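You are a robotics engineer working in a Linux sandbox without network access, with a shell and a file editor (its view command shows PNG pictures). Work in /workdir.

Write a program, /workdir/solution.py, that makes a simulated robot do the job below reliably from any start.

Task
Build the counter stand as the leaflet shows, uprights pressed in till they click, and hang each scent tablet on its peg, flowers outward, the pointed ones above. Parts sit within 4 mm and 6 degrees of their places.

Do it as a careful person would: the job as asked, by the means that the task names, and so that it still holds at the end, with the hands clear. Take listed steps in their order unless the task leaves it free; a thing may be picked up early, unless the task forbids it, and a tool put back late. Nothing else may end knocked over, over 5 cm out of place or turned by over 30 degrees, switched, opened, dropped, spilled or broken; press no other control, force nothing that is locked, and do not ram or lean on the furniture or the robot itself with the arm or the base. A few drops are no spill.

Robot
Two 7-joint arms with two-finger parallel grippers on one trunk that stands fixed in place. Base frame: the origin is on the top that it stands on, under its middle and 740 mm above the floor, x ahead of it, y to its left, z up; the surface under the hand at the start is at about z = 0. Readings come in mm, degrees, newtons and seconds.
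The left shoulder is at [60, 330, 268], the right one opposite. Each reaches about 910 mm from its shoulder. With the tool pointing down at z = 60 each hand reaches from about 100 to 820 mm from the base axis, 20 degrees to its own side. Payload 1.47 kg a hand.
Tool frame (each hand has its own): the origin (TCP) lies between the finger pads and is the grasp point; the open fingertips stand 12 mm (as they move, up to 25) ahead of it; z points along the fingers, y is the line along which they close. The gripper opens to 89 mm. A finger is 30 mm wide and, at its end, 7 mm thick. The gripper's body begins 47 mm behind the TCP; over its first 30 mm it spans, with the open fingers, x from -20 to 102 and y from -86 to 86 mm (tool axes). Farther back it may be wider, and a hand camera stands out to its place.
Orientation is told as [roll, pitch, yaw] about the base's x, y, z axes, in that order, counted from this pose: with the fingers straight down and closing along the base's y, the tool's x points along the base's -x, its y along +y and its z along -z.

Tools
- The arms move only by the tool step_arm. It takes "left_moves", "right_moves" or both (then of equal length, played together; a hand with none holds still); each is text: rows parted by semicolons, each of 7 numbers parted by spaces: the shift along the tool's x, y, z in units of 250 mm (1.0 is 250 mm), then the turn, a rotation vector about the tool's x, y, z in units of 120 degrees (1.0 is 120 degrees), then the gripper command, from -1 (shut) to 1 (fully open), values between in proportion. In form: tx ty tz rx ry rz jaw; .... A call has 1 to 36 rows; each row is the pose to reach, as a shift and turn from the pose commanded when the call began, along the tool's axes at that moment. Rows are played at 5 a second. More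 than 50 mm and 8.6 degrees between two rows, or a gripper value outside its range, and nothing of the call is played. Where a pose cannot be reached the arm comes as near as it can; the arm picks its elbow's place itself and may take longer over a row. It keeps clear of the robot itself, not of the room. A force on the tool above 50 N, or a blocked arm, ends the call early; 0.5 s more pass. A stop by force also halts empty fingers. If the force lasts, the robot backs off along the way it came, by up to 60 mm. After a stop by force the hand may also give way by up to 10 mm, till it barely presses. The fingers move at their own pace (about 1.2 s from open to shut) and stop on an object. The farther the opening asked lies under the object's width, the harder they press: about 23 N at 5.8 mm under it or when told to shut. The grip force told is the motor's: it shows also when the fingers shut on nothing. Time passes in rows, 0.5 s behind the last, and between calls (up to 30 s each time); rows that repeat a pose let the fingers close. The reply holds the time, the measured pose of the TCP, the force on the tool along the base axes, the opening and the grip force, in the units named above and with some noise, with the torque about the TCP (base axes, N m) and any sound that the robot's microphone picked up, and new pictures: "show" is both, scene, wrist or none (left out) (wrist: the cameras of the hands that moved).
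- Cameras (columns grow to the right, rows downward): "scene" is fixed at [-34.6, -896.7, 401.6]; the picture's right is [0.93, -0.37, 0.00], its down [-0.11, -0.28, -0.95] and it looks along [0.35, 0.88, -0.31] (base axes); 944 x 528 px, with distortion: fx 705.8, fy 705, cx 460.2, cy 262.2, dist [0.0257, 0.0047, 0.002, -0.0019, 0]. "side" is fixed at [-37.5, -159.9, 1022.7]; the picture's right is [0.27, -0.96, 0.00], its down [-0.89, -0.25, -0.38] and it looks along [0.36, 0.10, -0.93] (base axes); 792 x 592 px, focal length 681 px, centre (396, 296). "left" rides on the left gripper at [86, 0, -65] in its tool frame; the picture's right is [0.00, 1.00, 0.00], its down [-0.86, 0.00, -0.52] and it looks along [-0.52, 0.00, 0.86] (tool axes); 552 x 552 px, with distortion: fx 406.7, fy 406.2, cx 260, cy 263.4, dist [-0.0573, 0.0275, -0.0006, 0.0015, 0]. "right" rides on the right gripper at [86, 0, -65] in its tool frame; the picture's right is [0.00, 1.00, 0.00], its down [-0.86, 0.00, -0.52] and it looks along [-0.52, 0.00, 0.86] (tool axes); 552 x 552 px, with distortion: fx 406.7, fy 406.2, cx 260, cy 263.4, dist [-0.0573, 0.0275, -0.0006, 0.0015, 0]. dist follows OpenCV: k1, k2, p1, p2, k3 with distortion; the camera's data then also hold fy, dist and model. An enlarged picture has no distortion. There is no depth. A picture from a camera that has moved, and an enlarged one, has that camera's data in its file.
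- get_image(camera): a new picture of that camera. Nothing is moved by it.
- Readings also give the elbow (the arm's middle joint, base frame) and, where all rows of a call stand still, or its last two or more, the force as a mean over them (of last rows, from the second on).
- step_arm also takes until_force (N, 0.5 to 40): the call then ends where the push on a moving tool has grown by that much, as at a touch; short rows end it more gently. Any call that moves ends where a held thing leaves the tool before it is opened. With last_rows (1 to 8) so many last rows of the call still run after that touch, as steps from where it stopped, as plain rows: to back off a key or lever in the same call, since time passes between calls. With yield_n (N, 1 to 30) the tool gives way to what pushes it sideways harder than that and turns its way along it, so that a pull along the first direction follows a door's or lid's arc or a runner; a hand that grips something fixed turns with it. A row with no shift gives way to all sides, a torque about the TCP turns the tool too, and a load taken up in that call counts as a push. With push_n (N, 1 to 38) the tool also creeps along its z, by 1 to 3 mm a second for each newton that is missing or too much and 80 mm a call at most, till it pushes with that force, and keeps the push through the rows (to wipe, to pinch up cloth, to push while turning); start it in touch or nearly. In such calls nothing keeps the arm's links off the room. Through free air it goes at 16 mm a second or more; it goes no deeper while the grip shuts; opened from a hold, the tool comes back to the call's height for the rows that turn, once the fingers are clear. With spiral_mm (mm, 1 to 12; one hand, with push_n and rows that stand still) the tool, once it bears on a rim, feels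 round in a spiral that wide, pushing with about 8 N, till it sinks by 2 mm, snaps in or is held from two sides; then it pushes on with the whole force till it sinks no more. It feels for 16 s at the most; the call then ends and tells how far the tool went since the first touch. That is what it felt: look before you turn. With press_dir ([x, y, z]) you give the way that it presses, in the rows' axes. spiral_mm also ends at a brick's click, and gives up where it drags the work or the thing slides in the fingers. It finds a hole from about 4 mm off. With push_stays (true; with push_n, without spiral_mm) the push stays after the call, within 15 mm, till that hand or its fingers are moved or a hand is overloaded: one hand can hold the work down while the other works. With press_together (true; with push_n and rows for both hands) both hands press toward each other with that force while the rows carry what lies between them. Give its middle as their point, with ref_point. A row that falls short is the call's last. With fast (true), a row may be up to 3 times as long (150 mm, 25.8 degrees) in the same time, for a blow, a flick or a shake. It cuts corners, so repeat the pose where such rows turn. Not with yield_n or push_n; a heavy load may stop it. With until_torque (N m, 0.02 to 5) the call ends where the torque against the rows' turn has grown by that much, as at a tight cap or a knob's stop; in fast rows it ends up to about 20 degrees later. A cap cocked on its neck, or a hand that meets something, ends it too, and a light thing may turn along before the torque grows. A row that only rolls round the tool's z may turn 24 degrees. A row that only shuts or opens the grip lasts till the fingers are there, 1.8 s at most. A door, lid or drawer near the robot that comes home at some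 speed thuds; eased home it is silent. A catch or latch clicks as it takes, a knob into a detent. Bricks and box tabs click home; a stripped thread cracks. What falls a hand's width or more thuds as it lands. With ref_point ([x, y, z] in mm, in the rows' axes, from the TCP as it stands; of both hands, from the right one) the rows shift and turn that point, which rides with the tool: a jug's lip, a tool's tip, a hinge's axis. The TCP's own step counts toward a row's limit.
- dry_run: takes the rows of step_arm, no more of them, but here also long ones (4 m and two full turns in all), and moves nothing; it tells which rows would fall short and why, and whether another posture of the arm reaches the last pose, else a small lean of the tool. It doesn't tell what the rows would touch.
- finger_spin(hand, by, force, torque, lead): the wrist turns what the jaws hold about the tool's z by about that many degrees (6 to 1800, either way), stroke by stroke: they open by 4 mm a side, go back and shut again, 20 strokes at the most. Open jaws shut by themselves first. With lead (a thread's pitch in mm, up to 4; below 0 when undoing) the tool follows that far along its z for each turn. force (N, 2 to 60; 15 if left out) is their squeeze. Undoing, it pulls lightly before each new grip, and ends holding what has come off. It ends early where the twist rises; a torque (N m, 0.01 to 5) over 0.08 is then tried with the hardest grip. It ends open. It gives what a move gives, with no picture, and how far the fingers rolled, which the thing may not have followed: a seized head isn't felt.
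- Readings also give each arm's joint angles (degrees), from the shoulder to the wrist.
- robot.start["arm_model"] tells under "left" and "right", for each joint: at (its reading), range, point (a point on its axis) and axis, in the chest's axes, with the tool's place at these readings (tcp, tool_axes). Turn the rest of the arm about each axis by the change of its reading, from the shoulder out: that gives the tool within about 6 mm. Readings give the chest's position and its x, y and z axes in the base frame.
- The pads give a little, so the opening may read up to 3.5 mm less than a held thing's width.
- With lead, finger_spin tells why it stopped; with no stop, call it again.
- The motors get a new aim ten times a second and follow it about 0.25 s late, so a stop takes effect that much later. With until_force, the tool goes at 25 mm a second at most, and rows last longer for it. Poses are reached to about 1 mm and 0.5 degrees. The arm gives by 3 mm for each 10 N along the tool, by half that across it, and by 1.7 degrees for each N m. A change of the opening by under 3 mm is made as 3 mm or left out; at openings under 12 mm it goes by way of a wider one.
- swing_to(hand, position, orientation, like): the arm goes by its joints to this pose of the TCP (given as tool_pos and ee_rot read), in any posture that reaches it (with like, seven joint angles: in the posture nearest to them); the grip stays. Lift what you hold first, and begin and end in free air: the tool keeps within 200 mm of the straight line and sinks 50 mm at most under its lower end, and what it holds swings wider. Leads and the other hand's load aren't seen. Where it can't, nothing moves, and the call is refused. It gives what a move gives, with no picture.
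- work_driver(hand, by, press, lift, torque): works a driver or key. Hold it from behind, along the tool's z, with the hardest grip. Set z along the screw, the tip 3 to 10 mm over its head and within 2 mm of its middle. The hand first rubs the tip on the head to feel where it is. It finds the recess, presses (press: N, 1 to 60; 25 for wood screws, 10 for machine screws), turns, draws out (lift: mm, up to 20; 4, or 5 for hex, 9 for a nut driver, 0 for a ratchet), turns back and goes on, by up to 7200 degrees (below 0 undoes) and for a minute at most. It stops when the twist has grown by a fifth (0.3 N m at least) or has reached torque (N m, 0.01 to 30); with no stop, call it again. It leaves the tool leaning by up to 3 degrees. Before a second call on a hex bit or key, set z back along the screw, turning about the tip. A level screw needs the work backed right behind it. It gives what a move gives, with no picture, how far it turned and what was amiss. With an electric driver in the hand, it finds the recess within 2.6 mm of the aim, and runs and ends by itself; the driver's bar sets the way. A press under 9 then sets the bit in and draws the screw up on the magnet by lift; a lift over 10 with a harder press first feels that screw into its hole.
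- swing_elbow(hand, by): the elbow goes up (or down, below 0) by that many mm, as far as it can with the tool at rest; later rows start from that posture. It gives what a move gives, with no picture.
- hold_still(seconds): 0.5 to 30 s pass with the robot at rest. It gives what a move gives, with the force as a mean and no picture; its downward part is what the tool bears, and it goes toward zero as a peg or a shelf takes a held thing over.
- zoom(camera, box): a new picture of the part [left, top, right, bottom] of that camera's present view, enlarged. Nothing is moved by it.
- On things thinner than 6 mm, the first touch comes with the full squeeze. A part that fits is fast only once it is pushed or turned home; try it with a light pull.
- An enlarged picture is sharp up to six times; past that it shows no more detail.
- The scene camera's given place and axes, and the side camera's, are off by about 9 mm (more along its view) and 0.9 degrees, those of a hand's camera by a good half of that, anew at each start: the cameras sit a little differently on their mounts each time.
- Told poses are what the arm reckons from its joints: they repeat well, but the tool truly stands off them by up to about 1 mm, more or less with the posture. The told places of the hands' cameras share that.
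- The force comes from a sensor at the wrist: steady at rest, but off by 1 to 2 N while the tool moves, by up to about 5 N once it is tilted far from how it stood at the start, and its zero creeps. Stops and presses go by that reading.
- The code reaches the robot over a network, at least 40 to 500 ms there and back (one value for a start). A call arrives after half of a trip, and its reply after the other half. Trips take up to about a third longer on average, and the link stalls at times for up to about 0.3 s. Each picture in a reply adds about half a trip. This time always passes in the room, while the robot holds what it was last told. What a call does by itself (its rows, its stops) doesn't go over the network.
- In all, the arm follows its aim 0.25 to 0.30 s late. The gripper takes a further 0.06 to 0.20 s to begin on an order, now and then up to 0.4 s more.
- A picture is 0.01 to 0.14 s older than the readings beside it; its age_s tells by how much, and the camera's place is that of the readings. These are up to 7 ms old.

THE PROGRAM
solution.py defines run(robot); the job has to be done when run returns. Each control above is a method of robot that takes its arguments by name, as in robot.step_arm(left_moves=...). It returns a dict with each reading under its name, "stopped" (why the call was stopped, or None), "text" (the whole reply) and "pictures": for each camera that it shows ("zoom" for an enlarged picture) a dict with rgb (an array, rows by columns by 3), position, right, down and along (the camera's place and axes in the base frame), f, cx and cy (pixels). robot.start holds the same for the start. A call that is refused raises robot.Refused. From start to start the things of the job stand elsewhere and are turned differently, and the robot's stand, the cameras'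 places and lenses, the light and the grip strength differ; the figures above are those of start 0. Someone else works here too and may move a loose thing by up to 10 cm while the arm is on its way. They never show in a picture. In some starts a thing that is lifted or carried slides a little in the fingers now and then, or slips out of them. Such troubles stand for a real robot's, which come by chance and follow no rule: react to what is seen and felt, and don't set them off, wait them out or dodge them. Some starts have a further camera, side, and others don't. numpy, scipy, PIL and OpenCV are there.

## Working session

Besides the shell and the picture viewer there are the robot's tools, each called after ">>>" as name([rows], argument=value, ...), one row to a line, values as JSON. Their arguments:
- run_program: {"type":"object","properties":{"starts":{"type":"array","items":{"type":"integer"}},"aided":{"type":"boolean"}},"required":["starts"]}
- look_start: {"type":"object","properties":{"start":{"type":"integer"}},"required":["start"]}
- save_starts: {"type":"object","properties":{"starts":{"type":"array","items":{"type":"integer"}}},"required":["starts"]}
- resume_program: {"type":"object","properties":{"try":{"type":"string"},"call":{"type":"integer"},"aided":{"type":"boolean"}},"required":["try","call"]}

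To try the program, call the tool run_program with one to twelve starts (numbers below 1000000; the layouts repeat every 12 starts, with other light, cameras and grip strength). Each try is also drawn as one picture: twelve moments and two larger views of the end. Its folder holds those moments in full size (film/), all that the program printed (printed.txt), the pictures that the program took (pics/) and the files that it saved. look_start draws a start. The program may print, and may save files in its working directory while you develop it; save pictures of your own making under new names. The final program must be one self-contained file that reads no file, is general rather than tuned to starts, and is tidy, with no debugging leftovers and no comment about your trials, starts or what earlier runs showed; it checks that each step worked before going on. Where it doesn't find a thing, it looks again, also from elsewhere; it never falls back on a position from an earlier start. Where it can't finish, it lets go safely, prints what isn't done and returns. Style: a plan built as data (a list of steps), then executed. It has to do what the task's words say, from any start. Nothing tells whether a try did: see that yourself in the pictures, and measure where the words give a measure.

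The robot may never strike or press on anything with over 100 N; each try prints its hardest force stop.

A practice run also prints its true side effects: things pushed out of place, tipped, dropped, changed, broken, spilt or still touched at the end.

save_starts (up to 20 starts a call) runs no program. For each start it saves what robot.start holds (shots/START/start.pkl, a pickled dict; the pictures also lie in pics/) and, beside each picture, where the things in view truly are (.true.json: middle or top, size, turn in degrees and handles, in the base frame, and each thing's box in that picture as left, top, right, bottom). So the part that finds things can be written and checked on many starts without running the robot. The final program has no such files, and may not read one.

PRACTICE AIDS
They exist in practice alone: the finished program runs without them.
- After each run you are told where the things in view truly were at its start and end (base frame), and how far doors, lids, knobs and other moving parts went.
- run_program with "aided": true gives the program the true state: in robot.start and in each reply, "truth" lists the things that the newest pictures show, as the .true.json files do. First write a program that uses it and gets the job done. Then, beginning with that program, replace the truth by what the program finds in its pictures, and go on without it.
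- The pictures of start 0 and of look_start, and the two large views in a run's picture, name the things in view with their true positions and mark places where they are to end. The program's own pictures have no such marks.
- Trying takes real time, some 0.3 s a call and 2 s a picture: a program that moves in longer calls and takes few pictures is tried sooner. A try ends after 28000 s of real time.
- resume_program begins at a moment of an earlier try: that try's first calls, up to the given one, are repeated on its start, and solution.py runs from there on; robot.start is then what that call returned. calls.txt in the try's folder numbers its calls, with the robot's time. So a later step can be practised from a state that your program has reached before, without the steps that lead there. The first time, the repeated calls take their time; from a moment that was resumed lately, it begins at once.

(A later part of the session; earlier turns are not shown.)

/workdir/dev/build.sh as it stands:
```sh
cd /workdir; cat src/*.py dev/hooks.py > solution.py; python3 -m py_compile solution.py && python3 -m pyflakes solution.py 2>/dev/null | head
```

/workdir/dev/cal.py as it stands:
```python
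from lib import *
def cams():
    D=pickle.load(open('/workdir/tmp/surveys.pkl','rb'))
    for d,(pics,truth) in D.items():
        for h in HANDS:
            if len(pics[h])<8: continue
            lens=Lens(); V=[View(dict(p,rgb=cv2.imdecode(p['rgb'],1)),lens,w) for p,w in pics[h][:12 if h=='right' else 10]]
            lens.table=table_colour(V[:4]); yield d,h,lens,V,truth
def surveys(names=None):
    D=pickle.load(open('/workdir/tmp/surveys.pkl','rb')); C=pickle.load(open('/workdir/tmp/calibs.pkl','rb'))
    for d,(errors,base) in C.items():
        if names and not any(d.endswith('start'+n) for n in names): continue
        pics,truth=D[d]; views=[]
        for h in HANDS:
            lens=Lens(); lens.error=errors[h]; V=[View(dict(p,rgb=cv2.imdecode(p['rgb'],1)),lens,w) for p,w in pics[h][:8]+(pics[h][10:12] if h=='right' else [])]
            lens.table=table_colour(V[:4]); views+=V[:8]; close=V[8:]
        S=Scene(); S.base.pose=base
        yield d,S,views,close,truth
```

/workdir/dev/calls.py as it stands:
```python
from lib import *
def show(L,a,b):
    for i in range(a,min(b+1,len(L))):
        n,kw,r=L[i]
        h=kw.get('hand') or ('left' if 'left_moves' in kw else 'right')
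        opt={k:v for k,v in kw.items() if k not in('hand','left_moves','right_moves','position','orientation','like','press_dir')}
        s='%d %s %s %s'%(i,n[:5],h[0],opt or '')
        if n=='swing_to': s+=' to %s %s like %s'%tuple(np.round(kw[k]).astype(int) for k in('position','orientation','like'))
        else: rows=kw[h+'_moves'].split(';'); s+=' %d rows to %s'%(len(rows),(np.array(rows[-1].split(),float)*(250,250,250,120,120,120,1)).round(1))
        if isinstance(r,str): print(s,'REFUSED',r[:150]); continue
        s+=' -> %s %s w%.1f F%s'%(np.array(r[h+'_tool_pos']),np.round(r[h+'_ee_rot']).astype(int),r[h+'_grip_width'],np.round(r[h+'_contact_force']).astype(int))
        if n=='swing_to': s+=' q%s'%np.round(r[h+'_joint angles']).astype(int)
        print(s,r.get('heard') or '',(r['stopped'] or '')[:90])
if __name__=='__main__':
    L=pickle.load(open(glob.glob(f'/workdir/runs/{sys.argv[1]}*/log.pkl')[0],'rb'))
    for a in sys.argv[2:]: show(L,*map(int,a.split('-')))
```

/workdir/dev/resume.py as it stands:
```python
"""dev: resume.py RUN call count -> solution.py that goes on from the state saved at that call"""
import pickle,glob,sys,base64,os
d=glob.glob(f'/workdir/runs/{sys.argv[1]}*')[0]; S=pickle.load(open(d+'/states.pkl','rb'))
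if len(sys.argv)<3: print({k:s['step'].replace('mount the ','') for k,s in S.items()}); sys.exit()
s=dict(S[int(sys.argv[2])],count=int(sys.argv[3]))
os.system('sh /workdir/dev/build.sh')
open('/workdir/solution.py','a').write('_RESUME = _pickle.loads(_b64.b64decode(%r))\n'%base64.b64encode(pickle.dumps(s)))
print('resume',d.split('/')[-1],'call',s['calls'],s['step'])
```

```bash
cd /workdir && cat src/09_job.py
```

```text
# ---------------------------------------------------------------- the job

ATTEMPTS = 12
OVERVIEW = ((280, 370, 25), (510, 340, 3), (480, 40, 0), (210, 50, 28))   # x, y on the arm's side, pitch
ROUND_THE_BASE = ((-40, -5), (-90, 25), (90, 25), (40, -5))               # yaw, pitch
GRIP_PLAYS = ((0.8, 0.6, 0.8, 0.3, 0.5, 0.3), (6, 0.7, 8, 0.5, 8, 0.5))   # as it was taken, or slid
SUPPORT_PLAY = (2, 2, 1, 0.2, 0.2, 0.5)
MATCHES = 0.55   # the score from which a thing counts as seen where it is expected


def aimed(target, distance, yaw, pitch):
    """The tool's pose from which its camera has the target in the middle, clear of the fingers."""
    tool = turn(yaw * Z) @ tool_pose((0, 0, 0), (0, pitch, 0))
    return shifted(tool, target - carry(tool @ CAMERA_MOUNT, distance * unit((0, -0.1, 1))))


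class Job:
    """The steps of the work, each of which checks its own result."""

    def __init__(self, robot):
        self.rig, self.scene = Rig(robot), Scene()
        self.planner = Planner(self.rig, self.scene)
        self.random = self.rig.random
        self.views = []     # the pictures of the table as it was found
        self.suits = None   # tells whether the part in hand could be mounted from a pose on the table
        self.tries = 0      # how often the part in hand has been brought to its seat

    # -- getting about

    def room(self, arm):
        other = self.rig.other(arm)
        return Solids.join([self.scene.room(), TOP, other.solids(other.joints)])

    def park(self, arm):
        if not arm.resting:
            joints = np.array(PARKED, float)
            self.rig.travel(arm, joints, arm.chain(joints)[0][0], self.room(arm))
            arm.resting = True

    def go(self, arm, joints, pose):
        """Takes an arm to a posture, once the other one is out of the way."""
        self.park(self.rig.other(arm))
        arm.resting = False
        self.rig.travel(arm, joints, pose, self.room(arm))

    def working_arm(self):
        return min(self.rig.arms, key=lambda arm: arm.resting)

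    def withdraw(self, arm):
        """Goes back into free air the way it came."""
        way, arm.way_out = arm.way_out[::-1], []
        if way:
            self.rig.glide(arm, *way, step=15.0)

    # -- looking

    def views_of(self, arm, sights):
        """Pictures of (target, distance, yaw, pitch), each from as near to that as the arm gets."""
        self.park(self.rig.other(arm))
        if not arm.held and arm.opening < FULL_OPENING:
            self.rig.set_fingers(arm, FULL_OPENING)
        views = []
        for target, distance, yaw, pitch in sights:
            poses = [aimed(target, distance * far, yaw + more_yaw, pitch + more_pitch)
                     for far in (1, 1.2, 1.5) for more_yaw in (0, -20, 20) for more_pitch in (0, -12)]
            with contextlib.suppress(NoWay):
                self.go(arm, *self.planner.easiest_posture(arm, poses, self.room(arm)))
                views.append(self.rig.look(arm))
        return views

    def overview(self, arm, stray=0.0):
        side = np.sign(arm.shoulder[1])
        return self.views_of(arm, [((x, y * side, 0) + stray * self.random.normal(size=3) * (1, 1, 0), 540,
                                    stray * self.random.normal() / 2, pitch) for x, y, pitch in OVERVIEW])

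    def update(self, views, wanted):
        """Checks the loose things against new views, and searches them for what has gone."""
        scene, gone = self.scene, [wanted]
        for thing in scene.things:
            if thing.pose is not None and not thing.placed:
                found = scene.refit(thing, thing.pose, views)
                if found.quality <= SURE and found.share > 0.5:
                    thing.lose(thing.pose)
                    gone.append(thing)
                elif found.trust > SURE:
                    scene.put(thing, found.pose)
        for thing in scene.find(gone, views):
            thing.pose = None if thing is wanted else thing.last_seen

    def search(self, thing):
        """Looks for a thing about where it was last, and then all over the table."""
        arm, around, stray = self.working_arm(), thing.centre(thing.last_seen), self.random.normal() * 15
        views = self.views_of(arm, [(around, 380, yaw + stray, pitch) for yaw, pitch in ((-60, 5), (0, -8), (60, 5))])
        if thing.expected():
            pose, play = thing.expected()
            found = self.scene.refit(thing, pose, views, play)
            if found.quality > SURE:
                return self.scene.put(thing, found.pose)
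        self.update(views, thing)
        for arm in (arm, self.rig.other(arm)):
            if thing.pose is None and not self.rig.other(arm).held:
                views = views[-4:] + self.overview(arm, 30)
                self.update(views, thing)
        if thing.pose is None:
            raise Setback(f"the {thing.name} is nowhere to be seen")

    @staticmethod
    def lose(thing, why, pose=None):
        thing.lose(thing.pose if pose is None else pose)
        raise Setback(why)

    def sight_part(self, arm, part):
        """Looks at the part that the arm is about to take, and notes where it is."""
        scene, view = self.scene, self.rig.look(arm)
        found = scene.refit(part, part.pose, [view])
        for twin in scene.parts:
            if twin.shape.colour == part.shape.colour and twin.pose is not None and not twin.placed \
                    and isinstance(twin, Tablet) and twin is not part:
                if fit(twin.shape, found.pose, [view], (1,) * 6, scene.hiding(part, part.pose)).score > found.score + 0.08:
                    part.pose, twin.pose = twin.pose, found.pose
                    raise Setback(f"it was mistaken for the {twin.name}")
        if found.quality < SURE:
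            self.lose(part, "it isn't where it was")
        scene.put(part, found.pose)

    def sight_support(self, part, goal, views, load=Solids()):
        """The part's seat as these views show it; where they hardly show it, the goal stands."""
        scene, base = self.scene, self.scene.base

        def confirmed(thing, pose):
            found = scene.refit(thing, pose, views, SUPPORT_PLAY, load)
            if found.share > 0.2 and found.score < MATCHES:
                self.lose(base, f"the {thing.name} isn't where it was")
            return found.pose if found.share > 0.05 and found.score > MATCHES else None
        seen = confirmed(base, base.pose)
        if seen is not None:
            goal = seen @ inv(base.pose) @ part.goal
            if (base.miss(seen, base.pose) > (2.5, 0.8)).any():
                scene.put(base, seen)
        seen = None if part.support is base else confirmed(part.support, goal @ inv(part.seat))
        return goal if seen is None else seen @ part.seat

    def sight_grip(self, arm, view):
        """Notes how the held part sits in the fingers; tells whether that could be made out."""
        part, others = arm.held, self.scene.solids(holders=False)
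        if not arm.holds():
            raise Setback("it isn't in the fingers")
        best = None
        for spread in GRIP_PLAYS:
            found = fit(part.shape, view.tool @ arm.grip, [view], spread, others, view.tool)
            if best is None or found.score > best.score + 0.1:
                best = found
        if best.score > MATCHES:
            arm.grip = inv(view.tool) @ part.oriented(best.pose, [view], others)
        return best.score > MATCHES

    def check_seated(self, part, views):
        """Notes whether these views show the part in its seat."""
        goal = self.sight_support(part, part.goal, views)
        found = self.scene.refit(part, goal, views, part.slack)
        if found.quality < SURE:
            self.lose(part, f"the {part.name} isn't to be seen in its place", goal)
        miss = part.miss(found.pose, goal)
        part.placed = part.secure and (miss < part.tolerance).all()
        self.scene.put(part, part.goal if part.placed else found.pose)
        if not part.secure:
            raise Setback("it didn't click")
        if not part.placed:
            raise Setback(f"the {part.name} is {miss[0]:.1f} mm and {miss[1]:.1f} degrees off")

    # -- taking and leaving

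    def take(self, part):
        rig = self.rig
        try:
            arm, grasp, way, self.suits = self.planner.choose(part)
        except NoWay as why:
            self.lose(part, why)
        planned = part.pose

        def way_as_seen():
            self.sight_part(arm, part)
            if (part.miss(part.pose, planned) > (6, 5)).any():
                self.lose(part, "it stands otherwise than was planned for")
            arm.aim = arm.tool
            return [part.pose @ inv(planned) @ pose for pose in way.poses[1:]]
        rig.set_fingers(arm, grasp.opening)
        self.go(arm, way.joints, way.poses[0])
        near = way_as_seen()[0]
        arm.way_out = [way.poses[0]]
        rig.move(arm, near)
        near, tool, *out, up = way_as_seen()
        arm.way_out.append(near)
        if not rig.glide(arm, near, tool, step=5.0, until_force=8):
            self.lose(part, "the fingers met something on their way to it")
        rig.set_fingers(arm, 0.0)
        if not -4 < arm.width - grasp.width < 2.5:
            rig.set_fingers(arm, grasp.opening)
            self.lose(part, "the fingers didn't close on it")
        if part.returnable and part.home is None and part.in_holder(part.pose):
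            part.home = part.pose
        arm.held, arm.grip, arm.pinch, part.pose, self.tries = part, inv(grasp.tool), arm.width, None, 0
        arm.way_out = [up, out[-1]]
        rig.ease(arm, *out, force=25)
        rig.move(arm, up)
        arm.way_out = []

    def let_go(self, arm, pose, away):
        """Opens the fingers a little from the part at this pose, and leaves by the steps given."""
        self.rig.set_fingers(arm, arm.pinch + arm.held.release)
        arm.held.pose, arm.held = pose, None
        arm.way_out = [arm.aim @ step for step in away[::-1]]
        self.withdraw(arm)

    @staticmethod
    def as_planned(planned, needed):
        change = inv(planned) @ needed
        if norm(change[:3, 3]) > 7 or norm(rotvec_of(change)) > 5:
            raise Setback("it sits otherwise than was planned for")

    def set_down(self, arm, way):
        """Stands the held part on the table or in its holder."""
        if way is None:
            raise Setback("there is no way to set it down")
        rig, part, (hover, high, low, end, *away) = self.rig, arm.held, way.poses
        self.go(arm, way.joints, hover)
        arm.way_out = [hover]
        rig.move(arm, high)
        arm.way_out.append(high)
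        known = self.sight_grip(arm, rig.look(arm, at_load=True))
        landing = way.part_pose @ inv(arm.grip)
        self.as_planned(end, landing)
        rig.glide(arm, landing @ inv(end) @ low, step=4.0, until_force=5)
        rig.glide(arm, shifted(landing, -4 * Z), step=1.0, until_force=2.5)
        if not arm.holds() or known and arm.tool[2, 3] > landing[2, 3] + 5:
            part.home = None
            raise Setback("it couldn't be set down")
        self.let_go(arm, way.part_pose, [inv(end) @ pose for pose in away])
        self.sight_part(arm, part)

    def seat(self, arm, way):
        """Brings the held part to its seat, by what the camera shows of both."""
        rig, part, (hover, *_, end, away, up) = self.rig, arm.held, way.poses
        base, goal, self.tries = self.scene.base, part.goal, self.tries + 1
        if self.tries == 3:
            self.lose(base, "the stand may have been moved")
        arm.grip = arm.grip @ inv(way.part_pose) @ goal
        self.go(arm, way.joints, hover)
        arm.way_out = [hover]
        for offsets in (part.way_in[:2], part.way_in[1:2]):
            view = rig.look(arm, at_load=True)
            if not self.sight_grip(arm, view):
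                raise Setback("it can't be made out in the fingers")
            goal = self.sight_support(part, goal, [view], part.shape.solids.at(arm.tool @ arm.grip))
            self.as_planned(end, part.tool_at(arm, goal, part.way_in[-1]))
            arm.aim = arm.tool
            for offset in offsets:
                (rig.move if offset is part.way_in[0] else rig.ease)(arm, part.tool_at(arm, goal, offset))
                arm.way_out.append(arm.aim)
        part.insert(rig, arm, goal)
        if not arm.holds():
            raise Setback("it isn't in the fingers")
        self.let_go(arm, arm.tool @ arm.grip, [inv(end) @ away, inv(end) @ up])
        self.check_seated(part, [rig.look(arm)])

    def recover(self):
        """Brings the hands back into free air, and notes what has left the fingers."""
        for arm in self.rig.arms:
            if arm.held:
                self.rig.play(arm, [arm.aim] * 6)
                if not arm.holds():
                    print(f"the {arm.held.name} has slipped from the fingers")
                    pose = arm.tool @ arm.grip
                    arm.held.lose(shifted(pose, -arm.held.centre(pose) * Z))
                    arm.held = None
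            self.withdraw(arm)

    # -- the steps

    def lift_hands(self):
        for arm in self.rig.arms:
            x, _, z = arm.aim[:3, 3]
            self.rig.move(arm, shifted(arm.aim, (min(0, 370 - x), 0, max(0, 390 - z))))

    def calibrate_camera(self, arm):
        """Looks over the arm's side of the table, and calibrates its camera on the base."""
        scene, base = self.scene, self.scene.base
        views = self.overview(arm, 0 if arm.lens.table is None else 30)
        arm.lens.table = table_colour(views)
        if base.pose is None:
            scene.spot_base(views)
        if base.pose is None:
            raise Setback("the base wasn't found")
        views += self.views_of(arm, [(carry(base.pose, BASE_TOP * Z), 380, *angles) for angles in ROUND_THE_BASE])
        base.pose = calibrate(arm.lens, base.shape, base.pose, views, scene.solids(base))
        if base.pose is None:
            raise Setback("the base isn't where it was first seen")
        self.views += views
        scene.find([thing for thing in scene.tall if thing.pose is None], self.views, fallen=False)

    def survey(self):
        """Finds all the parts, with a closer look at the tablets."""
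        scene, things = self.scene, [self.scene.leaflet, *self.scene.parts]
        scene.find([thing for thing in things if thing.pose is None], self.views, fallen=False)
        tablets = [part.pose[:3, 3] for part in scene.parts if isinstance(part, Tablet) and part.pose is not None]
        if tablets:
            middle, stray = np.median(tablets, 0) + 35 * Z, 5 * self.planner.whim()
            arm = min(self.rig.arms, key=lambda arm: norm(arm.shoulder - middle))
            self.views += self.views_of(arm, [(middle, 330, yaw + stray, 10) for yaw in (-50, 20)])
        missing = scene.find(things, self.views, fallen=False)
        if missing:
            self.views = self.views[-16:] + [view for arm in self.rig.arms for view in self.overview(arm, 30)]
            raise Setback("not found: " + ", ".join(thing.name for thing in missing))
        scene.surveyed, scene.base.back, self.views = True, scene.base.pose[:3, 1], []

    def empty_hands(self, keep=None):
        for arm in self.rig.arms:
            if arm.held not in (None, keep):
                self.set_down(arm, self.planner.way_to_stopover(arm, arm.held, arm.grip, arm.pinch))

    def mount(self, part):
        """Takes the part and seats it, by way of the table if no one grasp does for both."""
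        planner = self.planner
        for _ in range(4):
            if self.scene.base.pose is None:
                self.search(self.scene.base)
            self.empty_hands(keep=part)
            if self.working_arm().held is None:
                if part.pose is None:
                    self.search(part)
                if part.secure and (part.miss(part.pose, part.goal) < part.tolerance).all():
                    part.placed = True
                    return None
                self.take(part)
            arm = self.working_arm()
            hold = arm, part, arm.grip, arm.pinch
            way = planner.way_to_seat(*hold)
            stopover = None if way and self.tries < 5 else planner.way_to_stopover(*hold, self.suits)
            if way and not stopover:
                return self.seat(arm, way)
            self.set_down(arm, stopover or planner.way_to_stopover(*hold))
        raise Setback("no grasp led to its place")

    def inspect(self, parts):
        """Looks at the stand from the front, and mounts anew what isn't in its place."""
        base = self.scene.base
        for part in parts:
            if not part.placed:
                self.mount(part)
        if base.pose is None:
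            self.search(base)
        height = np.mean([part.centre(part.goal)[2] for part in parts])
        views = self.views_of(self.working_arm(), [
            (carry(base.pose, (x, 0, height)), 340, yaw_of(base.pose) + 90 + x / 3, -20) for x in (-50, 50)])
        for part in parts:
            self.check_seated(part, views)

    def clear_hands(self):
        self.empty_hands()
        for arm in self.rig.arms:
            self.park(arm)

    def carry_out(self, step):
        """Does one step, taking it up again after each setback; tells whether it got done."""
        for arm in self.rig.arms:
            arm.barred = []
        for attempt in range(ATTEMPTS):
            self.planner.daring = 1.5 * max(attempt - 1, 0)
            try:
                self.recover()
                step.action(*step.arguments)
                return True
            except Setback as setback:
                print(f"{step.title}: {setback}")
        return False


@dataclass
class Step:
    title: str
    action: callable
    arguments: tuple = ()
    vital: bool = True   # whether the later steps build on it


def build_plan(job):
    parts = job.scene.parts
    uprights, rails, arched, pointed, sign = parts[:4], parts[4:6], parts[6:10], parts[10:14], parts[14:]

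    def mounting(group, vital):
        return [Step(f"mount the {part.name}", job.mount, (part,), vital) for part in group]
    return [Step("lift the hands", job.lift_hands),
            *(Step(f"calibrate the {arm.name} camera", job.calibrate_camera, (arm,)) for arm in job.rig.arms),
            Step("find the parts", job.survey),
            *mounting(uprights + rails, True),
            *mounting(arched, False),
            Step("check the lower row", job.inspect, (arched,), False),
            *mounting(pointed, False),
            Step("check the upper row", job.inspect, (pointed,), False),
            *mounting(sign, False),
            Step("look the stand over", job.inspect, (arched + pointed + sign,))]


def run(robot):
    job = Job(robot)
    for step in build_plan(job):
        done = job.carry_out(step)
        if step.vital and not done:
            break
    job.carry_out(Step("take the hands away", job.clear_hands))
    if done:
        print("The stand is built and the tablets are hung.")
    else:
        missing = [part.name for part in job.scene.parts if not part.placed]
        print(f"Not done: {step.title}. Not in place: {', '.join(missing) or 'unknown'}.")
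```

```bash
cd /workdir && export OMP_NUM_THREADS=1 && sh dev/build.sh && cat dev/t60.py && cat dev/hooks.py && cat dev/t58.py | head -50
```

```text
# the job's sightings on recorded looks
from lib import *
class R: pass
for d in sys.argv[1:]:
  start=pickle.load(open(glob.glob(f'/workdir/runs/{d}*')[0]+'/log.pkl','rb'))[0][2]; n=0
  for k,r,v,S,truth in looks(d):
    if r['caller']!='seat': continue
    rb=R(); rb.start=start; job=Job(rb); job.scene=S; arm=job.rig.arms[r['arm']=='right']; p=S.by[r['part']]; n+=1
    if S.base.pose is None: continue
    try:
        if r['held']:
            arm.held,arm.grip,arm.tool,arm.width,arm.pinch=p,r['grip'],r['tool'],r['width'],r['width']
            if not job.sight_grip(arm,v): print(d,k,p.name,'grip unseen')
            elif norm(rotvec_of(inv(arm.grip)@r['grip']))>5: print(d,k,p.name,'grip turned',rotvec_of(arm.grip@inv(r['grip'])).round())
            g0=p.goal; g=job.sight_support(p,g0,[v],p.shape.solids.at(arm.tool@arm.grip)); e=(inv(g0)@g)[:3,3]
            if norm(e)>3: print(d,k,p.name,'goal moved',e.round(1))
        else:
            p.secure=True; job.check_seated(p,[v])
    except Setback as e: print(d,k,p.name,'SETBACK',e)
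  print(d,n,'looks',flush=True)


# ---- development only: logs every call
import pickle as _pickle, time as _time, traceback as _tb, builtins as _b, sys as _sys, base64 as _b64
np.set_printoptions(suppress=True, precision=1, linewidth=220)
_RESUME = None
class _Spy:
    def __init__(s, robot):
        s._r = robot; s.start = robot.start; s.Refused = robot.Refused; s.log = []; s.last = robot.start; s.rec = {}; s.states = {}
        s.log.append(('start', {}, s._slim(robot.start)))
    def _slim(s, r):
        r = dict(r); r['pictures'] = {k: dict(p, rgb=cv2.imencode('.png', np.asarray(p['rgb'], np.uint8))[1]) for k, p in r.get('pictures', {}).items() if k not in ('scene', 'side')}
        return r
    def __getattr__(s, name):
        def call(**kw):
            try: r = getattr(s._r, name)(**kw)
            except s.Refused as e:
                s.log.append((name, kw, str(e))); raise
            s.log.append((name, kw, s._slim(r))); s.last = {**s.last, **r}
            if name == 'swing_to':
                d = np.array(r[kw['hand'] + '_joint angles']) - kw['like']
                if np.abs(d).max() > 15: print('   swing off', np.array(kw['like']), d)
            return r
        return call
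def print(*a): _b.print('[%d]' % (len(SPY.log) - 1), *[str(x)[:230] if 'Traceback' not in str(x) else x for x in a])
_look, _recover, _carry_out, _init, _plan, _run = Rig.look, Job.recover, Job.carry_out, Job.__init__, build_plan, run
def _spy_look(rig, arm, **kw):
    v = _look(rig, arm, **kw); S = JOB.scene; f = _sys._getframe(1)
    SPY.rec[len(SPY.log) - 1] = dict(arm=arm.name, width=arm.width, error=arm.lens.error.copy(), table=arm.lens.table, held=arm.held and arm.held.name, grip=arm.grip,
        things={t.name: (t.pose, t.placed) for t in S.things}, surveyed=S.surveyed, caller=f.f_code.co_name, tool=arm.tool, part=getattr(f.f_locals.get('part'), 'name', None))
    return v
def _state(job):
    S = job.scene
    return copy.deepcopy(dict(step=STEP, surveyed=S.surveyed, back=S.base.back, 
        start={k: v for k, v in SPY.start.items() if k in ('arm_model', 'chest axes', 'chest position')},
        calls=sum(not isinstance(r, str) for _, _, r in SPY.log) - 1,
        things={t.name: dict({k: v for k, v in vars(t).items() if k in ('pose', 'placed', 'secure', 'home', 'last_seen')}, stand=(t.stand.poses, t.stand.halves, t.stand.radii)) for t in S.things},
        arms={a.name: dict({k: getattr(a, k) for k in ('aim', 'opening', 'grip', 'pinch', 'way_out', 'resting')}, held=a.held and a.held.name, lens=vars(a.lens)) for a in job.rig.arms}))
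def _spy_recover(job):
    SPY.states[len(SPY.log) - 1] = _state(job); return _recover(job)
def _spy_carry_out(job, step):
    global STEP
    STEP = step.title; return _carry_out(job, step)
def _spy_init(job, robot):
    global JOB
    JOB = job
    if _RESUME: robot.start = {**_RESUME['start'], **robot.start}
    _init(job, robot)
    if _RESUME:
        R, S = _RESUME, job.scene; by = {t.name: t for t in S.things}
        S.surveyed, S.base.back = R['surveyed'], R['back']
        for n, p in R.get('last_seen', {}).items(): by[n].last_seen = move_by(*p - by[n].shape.centre)
        for n, d in R['things'].items(): vars(by[n]).update(d, stand=Solids(*d['stand']))
        for a in job.rig.arms:
            d = dict(R['arms'][a.name]); vars(a.lens).update(d.pop('lens')); vars(a).update(d, held=by.get(d['held']))
def build_plan(job):
    steps = _plan(job)
    if _RESUME:
        k = [s.title for s in steps].index(_RESUME['step']); steps = steps[k:k + _RESUME['count']]
    return steps
Rig.look, Job.recover, Job.carry_out, Job.__init__ = _spy_look, _spy_recover, _spy_carry_out, _spy_init
def run(robot):
    global SPY
    SPY = _Spy(robot); t = _time.process_time()
    try: _run(SPY)
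    except Exception: print(_tb.format_exc())
    print('robot time', SPY.last['time_s'], 'cpu', round(_time.process_time() - t))
    for name, what in (('log', SPY.log), ('rec', SPY.rec), ('states', SPY.states)): _pickle.dump(what, open(name + '.pkl', 'wb'))
from cal import *
for d,S,views,close,truth in surveys(sys.argv[1:]):
    t=time.process_time(); P=true_parts(truth); things=[S.leaflet,*S.parts]
    def report():
        o=''
        for p in S.parts:
            if p.pose is None: o+=' MISS %s;'%p.name; continue
            e=min((p.miss(p.pose,q) for n,_,q in P if all(w in p.name for w in n.split())),key=lambda e:e[0])
            if e[0]>3 or e[1]>4: o+=' %s %.0f/%.0f;'%(p.name,*e)
        return o+(' NOLEAF' if S.leaflet.pose is None else '')
    S.find(S.tall,views[:8],fallen=False)
    S.find([t for t in things if t.pose is None],views,fallen=False); a=report()
    S.find(things,views+close,fallen=False)
    print(d[4:],'first:',a,'\n     then:',report(),'%.0fs'%(time.process_time()-t),flush=True)
```

```bash
cd /workdir && export OMP_NUM_THREADS=1 && (timeout 500 python3 dev/t60.py 020_start128 020_start130 020_start132 > tmp/o1.txt 2>&1 & timeout 500 python3 dev/t60.py 020_start133 020_start134 020_start135 > tmp/o2.txt 2>&1; wait); cat tmp/o1.txt tmp/o2.txt | cut -c1-200; python3 dev/resume.py 020_start133 | tail -8; python3 dev/resume.py 020_start128 | tail -5
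```

```text
020_start128 47 looks
020_start130 265 green arched tablet goal moved [ 0.7 -3.   0.2]
020_start130 268 green arched tablet goal moved [ 1.1 -3.1 -0.3]
020_start130 381 yellow pointed tablet goal moved [ 0.4 -3.2 -0.2]
020_start130 384 yellow pointed tablet goal moved [ 1.  -3.1  0.4]
020_start130 45 looks
020_start132 45 looks
020_start133 50 looks
020_start134 45 looks
020_start135 45 looks
{0: 'lift the hands', 2: 'calibrate the left camera', 21: 'calibrate the right camera', 42: 'find the parts', 46: 'left tall upright', 72: 'right tall upright', 94: 'left short upright', 114: 'right short upright', 138: 'plain rail', 157: 'slotted rail', 176: 'pink arched tablet', 193: 'pink arched tablet', 225: 'yellow arched tablet', 248: 'blue arched tablet', 271: 'green arched tablet', 292: 'check the lower row', 296: 'purple pointed tablet', 324: 'green pointed tablet', 344: 'pink pointed tablet', 364: 'yellow pointed tablet', 384: 'check the upper row', 389: 'header sign', 418: 'look the stand over', 422: 'look the stand over', 427: 'look the stand over', 439: 'look the stand over', 457: 'look the stand over', 476: 'look the stand over', 495: 'look the stand over', 514: 'look the stand over', 535: 'take the hands away'}
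{0: 'lift the hands', 2: 'calibrate the left camera', 21: 'calibrate the right camera', 43: 'find the parts', 47: 'left tall upright', 72: 'right tall upright', 93: 'left short upright', 115: 'right short upright', 138: 'plain rail', 157: 'slotted rail', 176: 'pink arched tablet', 197: 'yellow arched tablet', 217: 'blue arched tablet', 239: 'green arched tablet', 259: 'check the lower row', 264: 'purple pointed tablet', 284: 'green pointed tablet', 304: 'pink pointed tablet', 324: 'yellow pointed tablet', 345: 'check the upper row', 350: 'header sign', 369: 'header sign', 384: 'look the stand over', 389: 'take the hands away'}
```

```bash
cd /workdir && export OMP_NUM_THREADS=1 && python3 dev/resume.py 020_start133 389 3
```

```text
resume 020_start133 call 389 mount the header sign
```

>>> resume_program(try="020_start133", call=389, aided=true)

```text
start 133: the program ran to its end; ended at 919 s after 36 calls; force stops 0; side effects: none; picture: runs/022_start133/film.png
truly, at the start (base frame, mm): marble stand base middle [271.0, 79.0, 12.0], turned -113.0 degrees; plain peg rail middle [93.0, 68.0, 11.0], turned -85.0 degrees; arched scent tablet middle [397.0, -239.0, 37.0], turned -75.0 degrees; arched scent tablet middle [276.0, -202.0, 37.0], turned -75.0 degrees; arched scent tablet middle [430.0, -160.0, 37.0], turned -75.0 degrees; arched scent tablet middle [345.0, -254.0, 37.0], turned -75.0 degrees; slotted peg rail middle [462.0, 143.0, 11.0], turned -89.0 degrees; pointed scent tablet middle [293.0, -267.0, 37.0], turned -75.0 degrees; pointed scent tablet middle [448.0, -226.0, 37.0], turned -75.0 degrees; pointed scent tablet middle [327.0, -188.0, 37.0], turned -75.0 degrees; pointed scent tablet middle [379.0, -174.0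, 37.0], turned -75.0 degrees; header sign middle [194.0, 337.0, 31.0], turned -58.0 degrees; short upright middle [326.0, 393.0, 65.0], turned -104.0 degrees; short upright middle [313.0, 339.0, 65.0], turned -104.0 degrees; tall upright middle [375.0, 381.0, 107.0], turned -104.0 degrees; tall upright middle [361.0, 327.0, 107.0], turned -104.0 degrees
truly, at the end (base frame, mm): marble stand base middle [271.0, 79.0, 12.0], turned -113.0 degrees; plain peg rail middle [248.0, 89.0, 113.0], turned -113.0 degrees; arched scent tablet middle [281.0, 176.0, 89.0], turned -114.0 degrees; arched scent tablet middle [257.0, 119.0, 89.0], turned -114.0 degrees; arched scent tablet middle [232.0, 62.0, 89.0], turned -113.0 degrees; arched scent tablet middle [207.0, 5.0, 89.0], turned -114.0 degrees; slotted peg rail middle [298.0, 68.0, 197.0], turned -113.0 degrees; pointed scent tablet middle [331.0, 155.0, 174.0], turned -113.0 degrees; pointed scent tablet middle [306.0, 98.0, 174.0], turned -113.0 degrees; pointed scent tablet middle [281.0, 41.0, 174.0], turned -113.0 degrees; pointed scent tablet middle [257.0, -16.0, 174.0], turned -113.0 degrees; header sign middle [310.0, 63.0, 224.0], turned 67.0 degrees; short upright middle [205.0, -43.0, 65.0], turned -146.0 degrees; short upright middle [315.0, 211.0, 65.0], turned 138.0 degrees; tall upright middle [364.0, 189.0, 107.0], turned -121.0 degrees; tall upright middle [255.0, -64.0, 107.0], turned -147.0 degrees
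[36] The stand is built and the tablets are hung.
[36] robot time 918.5 cpu 6
```

```bash
cd /workdir && export OMP_NUM_THREADS=1 && python3 dev/calls.py 022_start133 5-24 | cut -c1-220; sh dev/build.sh
```

```text
5 swing r  to [ 354 -661  496] [-4 -1 30] like [-79  -2  29  75   2 103 101] -> [ 353.8 -660.9  496. ] [-4 -1 30] w30.4 F[0 0 0] q[-90  -3  39  75   2 102 100]  
6 swing r  to [ 339 -342  611] [-9 -4 65] like [ -2 -20   0  70   0 120 113] -> [ 339.5 -342.1  610.9] [-10  -4  64] w30.4 F[ 0  0 -1] q[ -3 -20   0  70   0 120 114]  
7 swing r  to [469  -2 456] [ -5 -10  97] like [ 36   6   0  75   7  89 120] -> [468.7  -1.4 455.5] [ -5 -10  97] w30.4 F[0 0 0] q[ 28   6   9  76   6  89 120]  
8 swing r  to [207 316 208] [  0 -15 122] like [ 74  31   0  81  13  58 126] -> [206.4 315.9 207.7] [  0 -15 122] w30.4 F[-1  0  0] q[ 74  31   0  81  13  58 126]  
9 step_ r {'show': 'wrist'} 1 rows to [ 0.   0.   0.   0.   0.   0.  -0.3] -> [206.7 315.6 208.1] [  0 -15 122] w30.4 F[-1  0  0]  
10 step_ r  5 rows to [ 28.5   0.6 106.2  -0.5  -0.    0.1  -0.3] -> [207.  315.8  98.7] [  0 -15 122] w30.4 F[-1  0  0]  
11 step_ r {'show': 'wrist'} 1 rows to [ 0.   0.   0.   0.   0.   0.  -0.3] -> [206.6 315.5  98. ] [  0 -15 122] w30.4 F[0 0 0]  
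12 step_ r {'until_force': 8} 11 rows to [-2.6 -0.5 49.4  0.7  0.2 -0.5 -0.3] -> [198.5 328.3  51. ] [  0 -15 123] w30.4 F[0 0 0]  
13 step_ r  2 rows to [ 0.  0.  0.  0.  0.  0. -1.] -> [198.6 328.3  50.9] [  0 -15 123] w5.9 F[0 0 0]  
14 step_ r {'until_force': 25} 7 rows to [ -9.1  -0.1 -33.8   0.    0.    0.   -1. ] -> [198.6 328.1  85.7] [  0 -15 123] w5.9 F[-1  0 -1]  
15 step_ r  5 rows to [ -28.5   -0.2 -106.2    0.     0.     0.    -1. ] -> [197.9 328.6 196.1] [  0 -15 123] w5.9 F[-1  0  0]  
16 swing r  to [315  73 400] [   0  -15 -113] like [ 59  18   0  64  -2 113  -8] -> [315.5  73.  399.8] [   0  -15 -113] w5.9 F[0 0 0] q[ 58  18   1  64  -2 113  -8]  
17 step_ r {'show': 'wrist'} 1 rows to [ 0.  0.  0.  0.  0.  0. -1.] -> [315.6  73.1 399.6] [   0  -15 -113] w5.9 F[0 0 0]  
18 step_ r  5 rows to [ 29.2  -1.2 103.5   0.1   0.6   0.   -1. ] -> [314.6  74.8 291.9] [   0  -14 -114] w5.9 F[0 0 0]  
19 step_ r {'until_force': 8.0} 7 rows to [ 7.8  0.  30.   0.   0.   0.  -1. ] -> [315.1  75.3 261.4] [   0  -14 -114] w5.9 F[0 0 0]  
20 step_ r {'show': 'wrist'} 1 rows to [ 0.  0.  0.  0.  0.  0. -1.] -> [314.9  75.2 261.6] [   0  -14 -114] w5.9 F[0 0 0]  
21 step_ r {'until_force': 8.0} 1 rows to [ 0.7  0.3  0.3 -0.1 -0.1 -0.2 -1. ] -> [315.7  74.8 261.5] [   0  -14 -113] w5.9 F[0 0 0]  
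22 step_ r  2 rows to [-4.1  0.  -4.8 -0.  -6.   0.  -1. ] -> [313.9  72.7 266.2] [   0  -20 -113] w5.9 F[ 0 -1 -1]  
23 step_ r {'until_force': 2.5} 26 rows to [ 7.  -0.  18.7  0.   0.   0.  -1. ] -> [314.5  73.4 248.5] [   0  -20 -113] w5.9 F[0 0 1]  stopped in row 26 (right hand): the force on the tool changed by as much as was asked
24 step_ r  1 rows to [-1.4  0.  -3.6  0.   0.   0.  -1. ] -> [314.2  72.1 252.5] [   0  -20 -113] w5.9 F[ 0  0 -1]  
```

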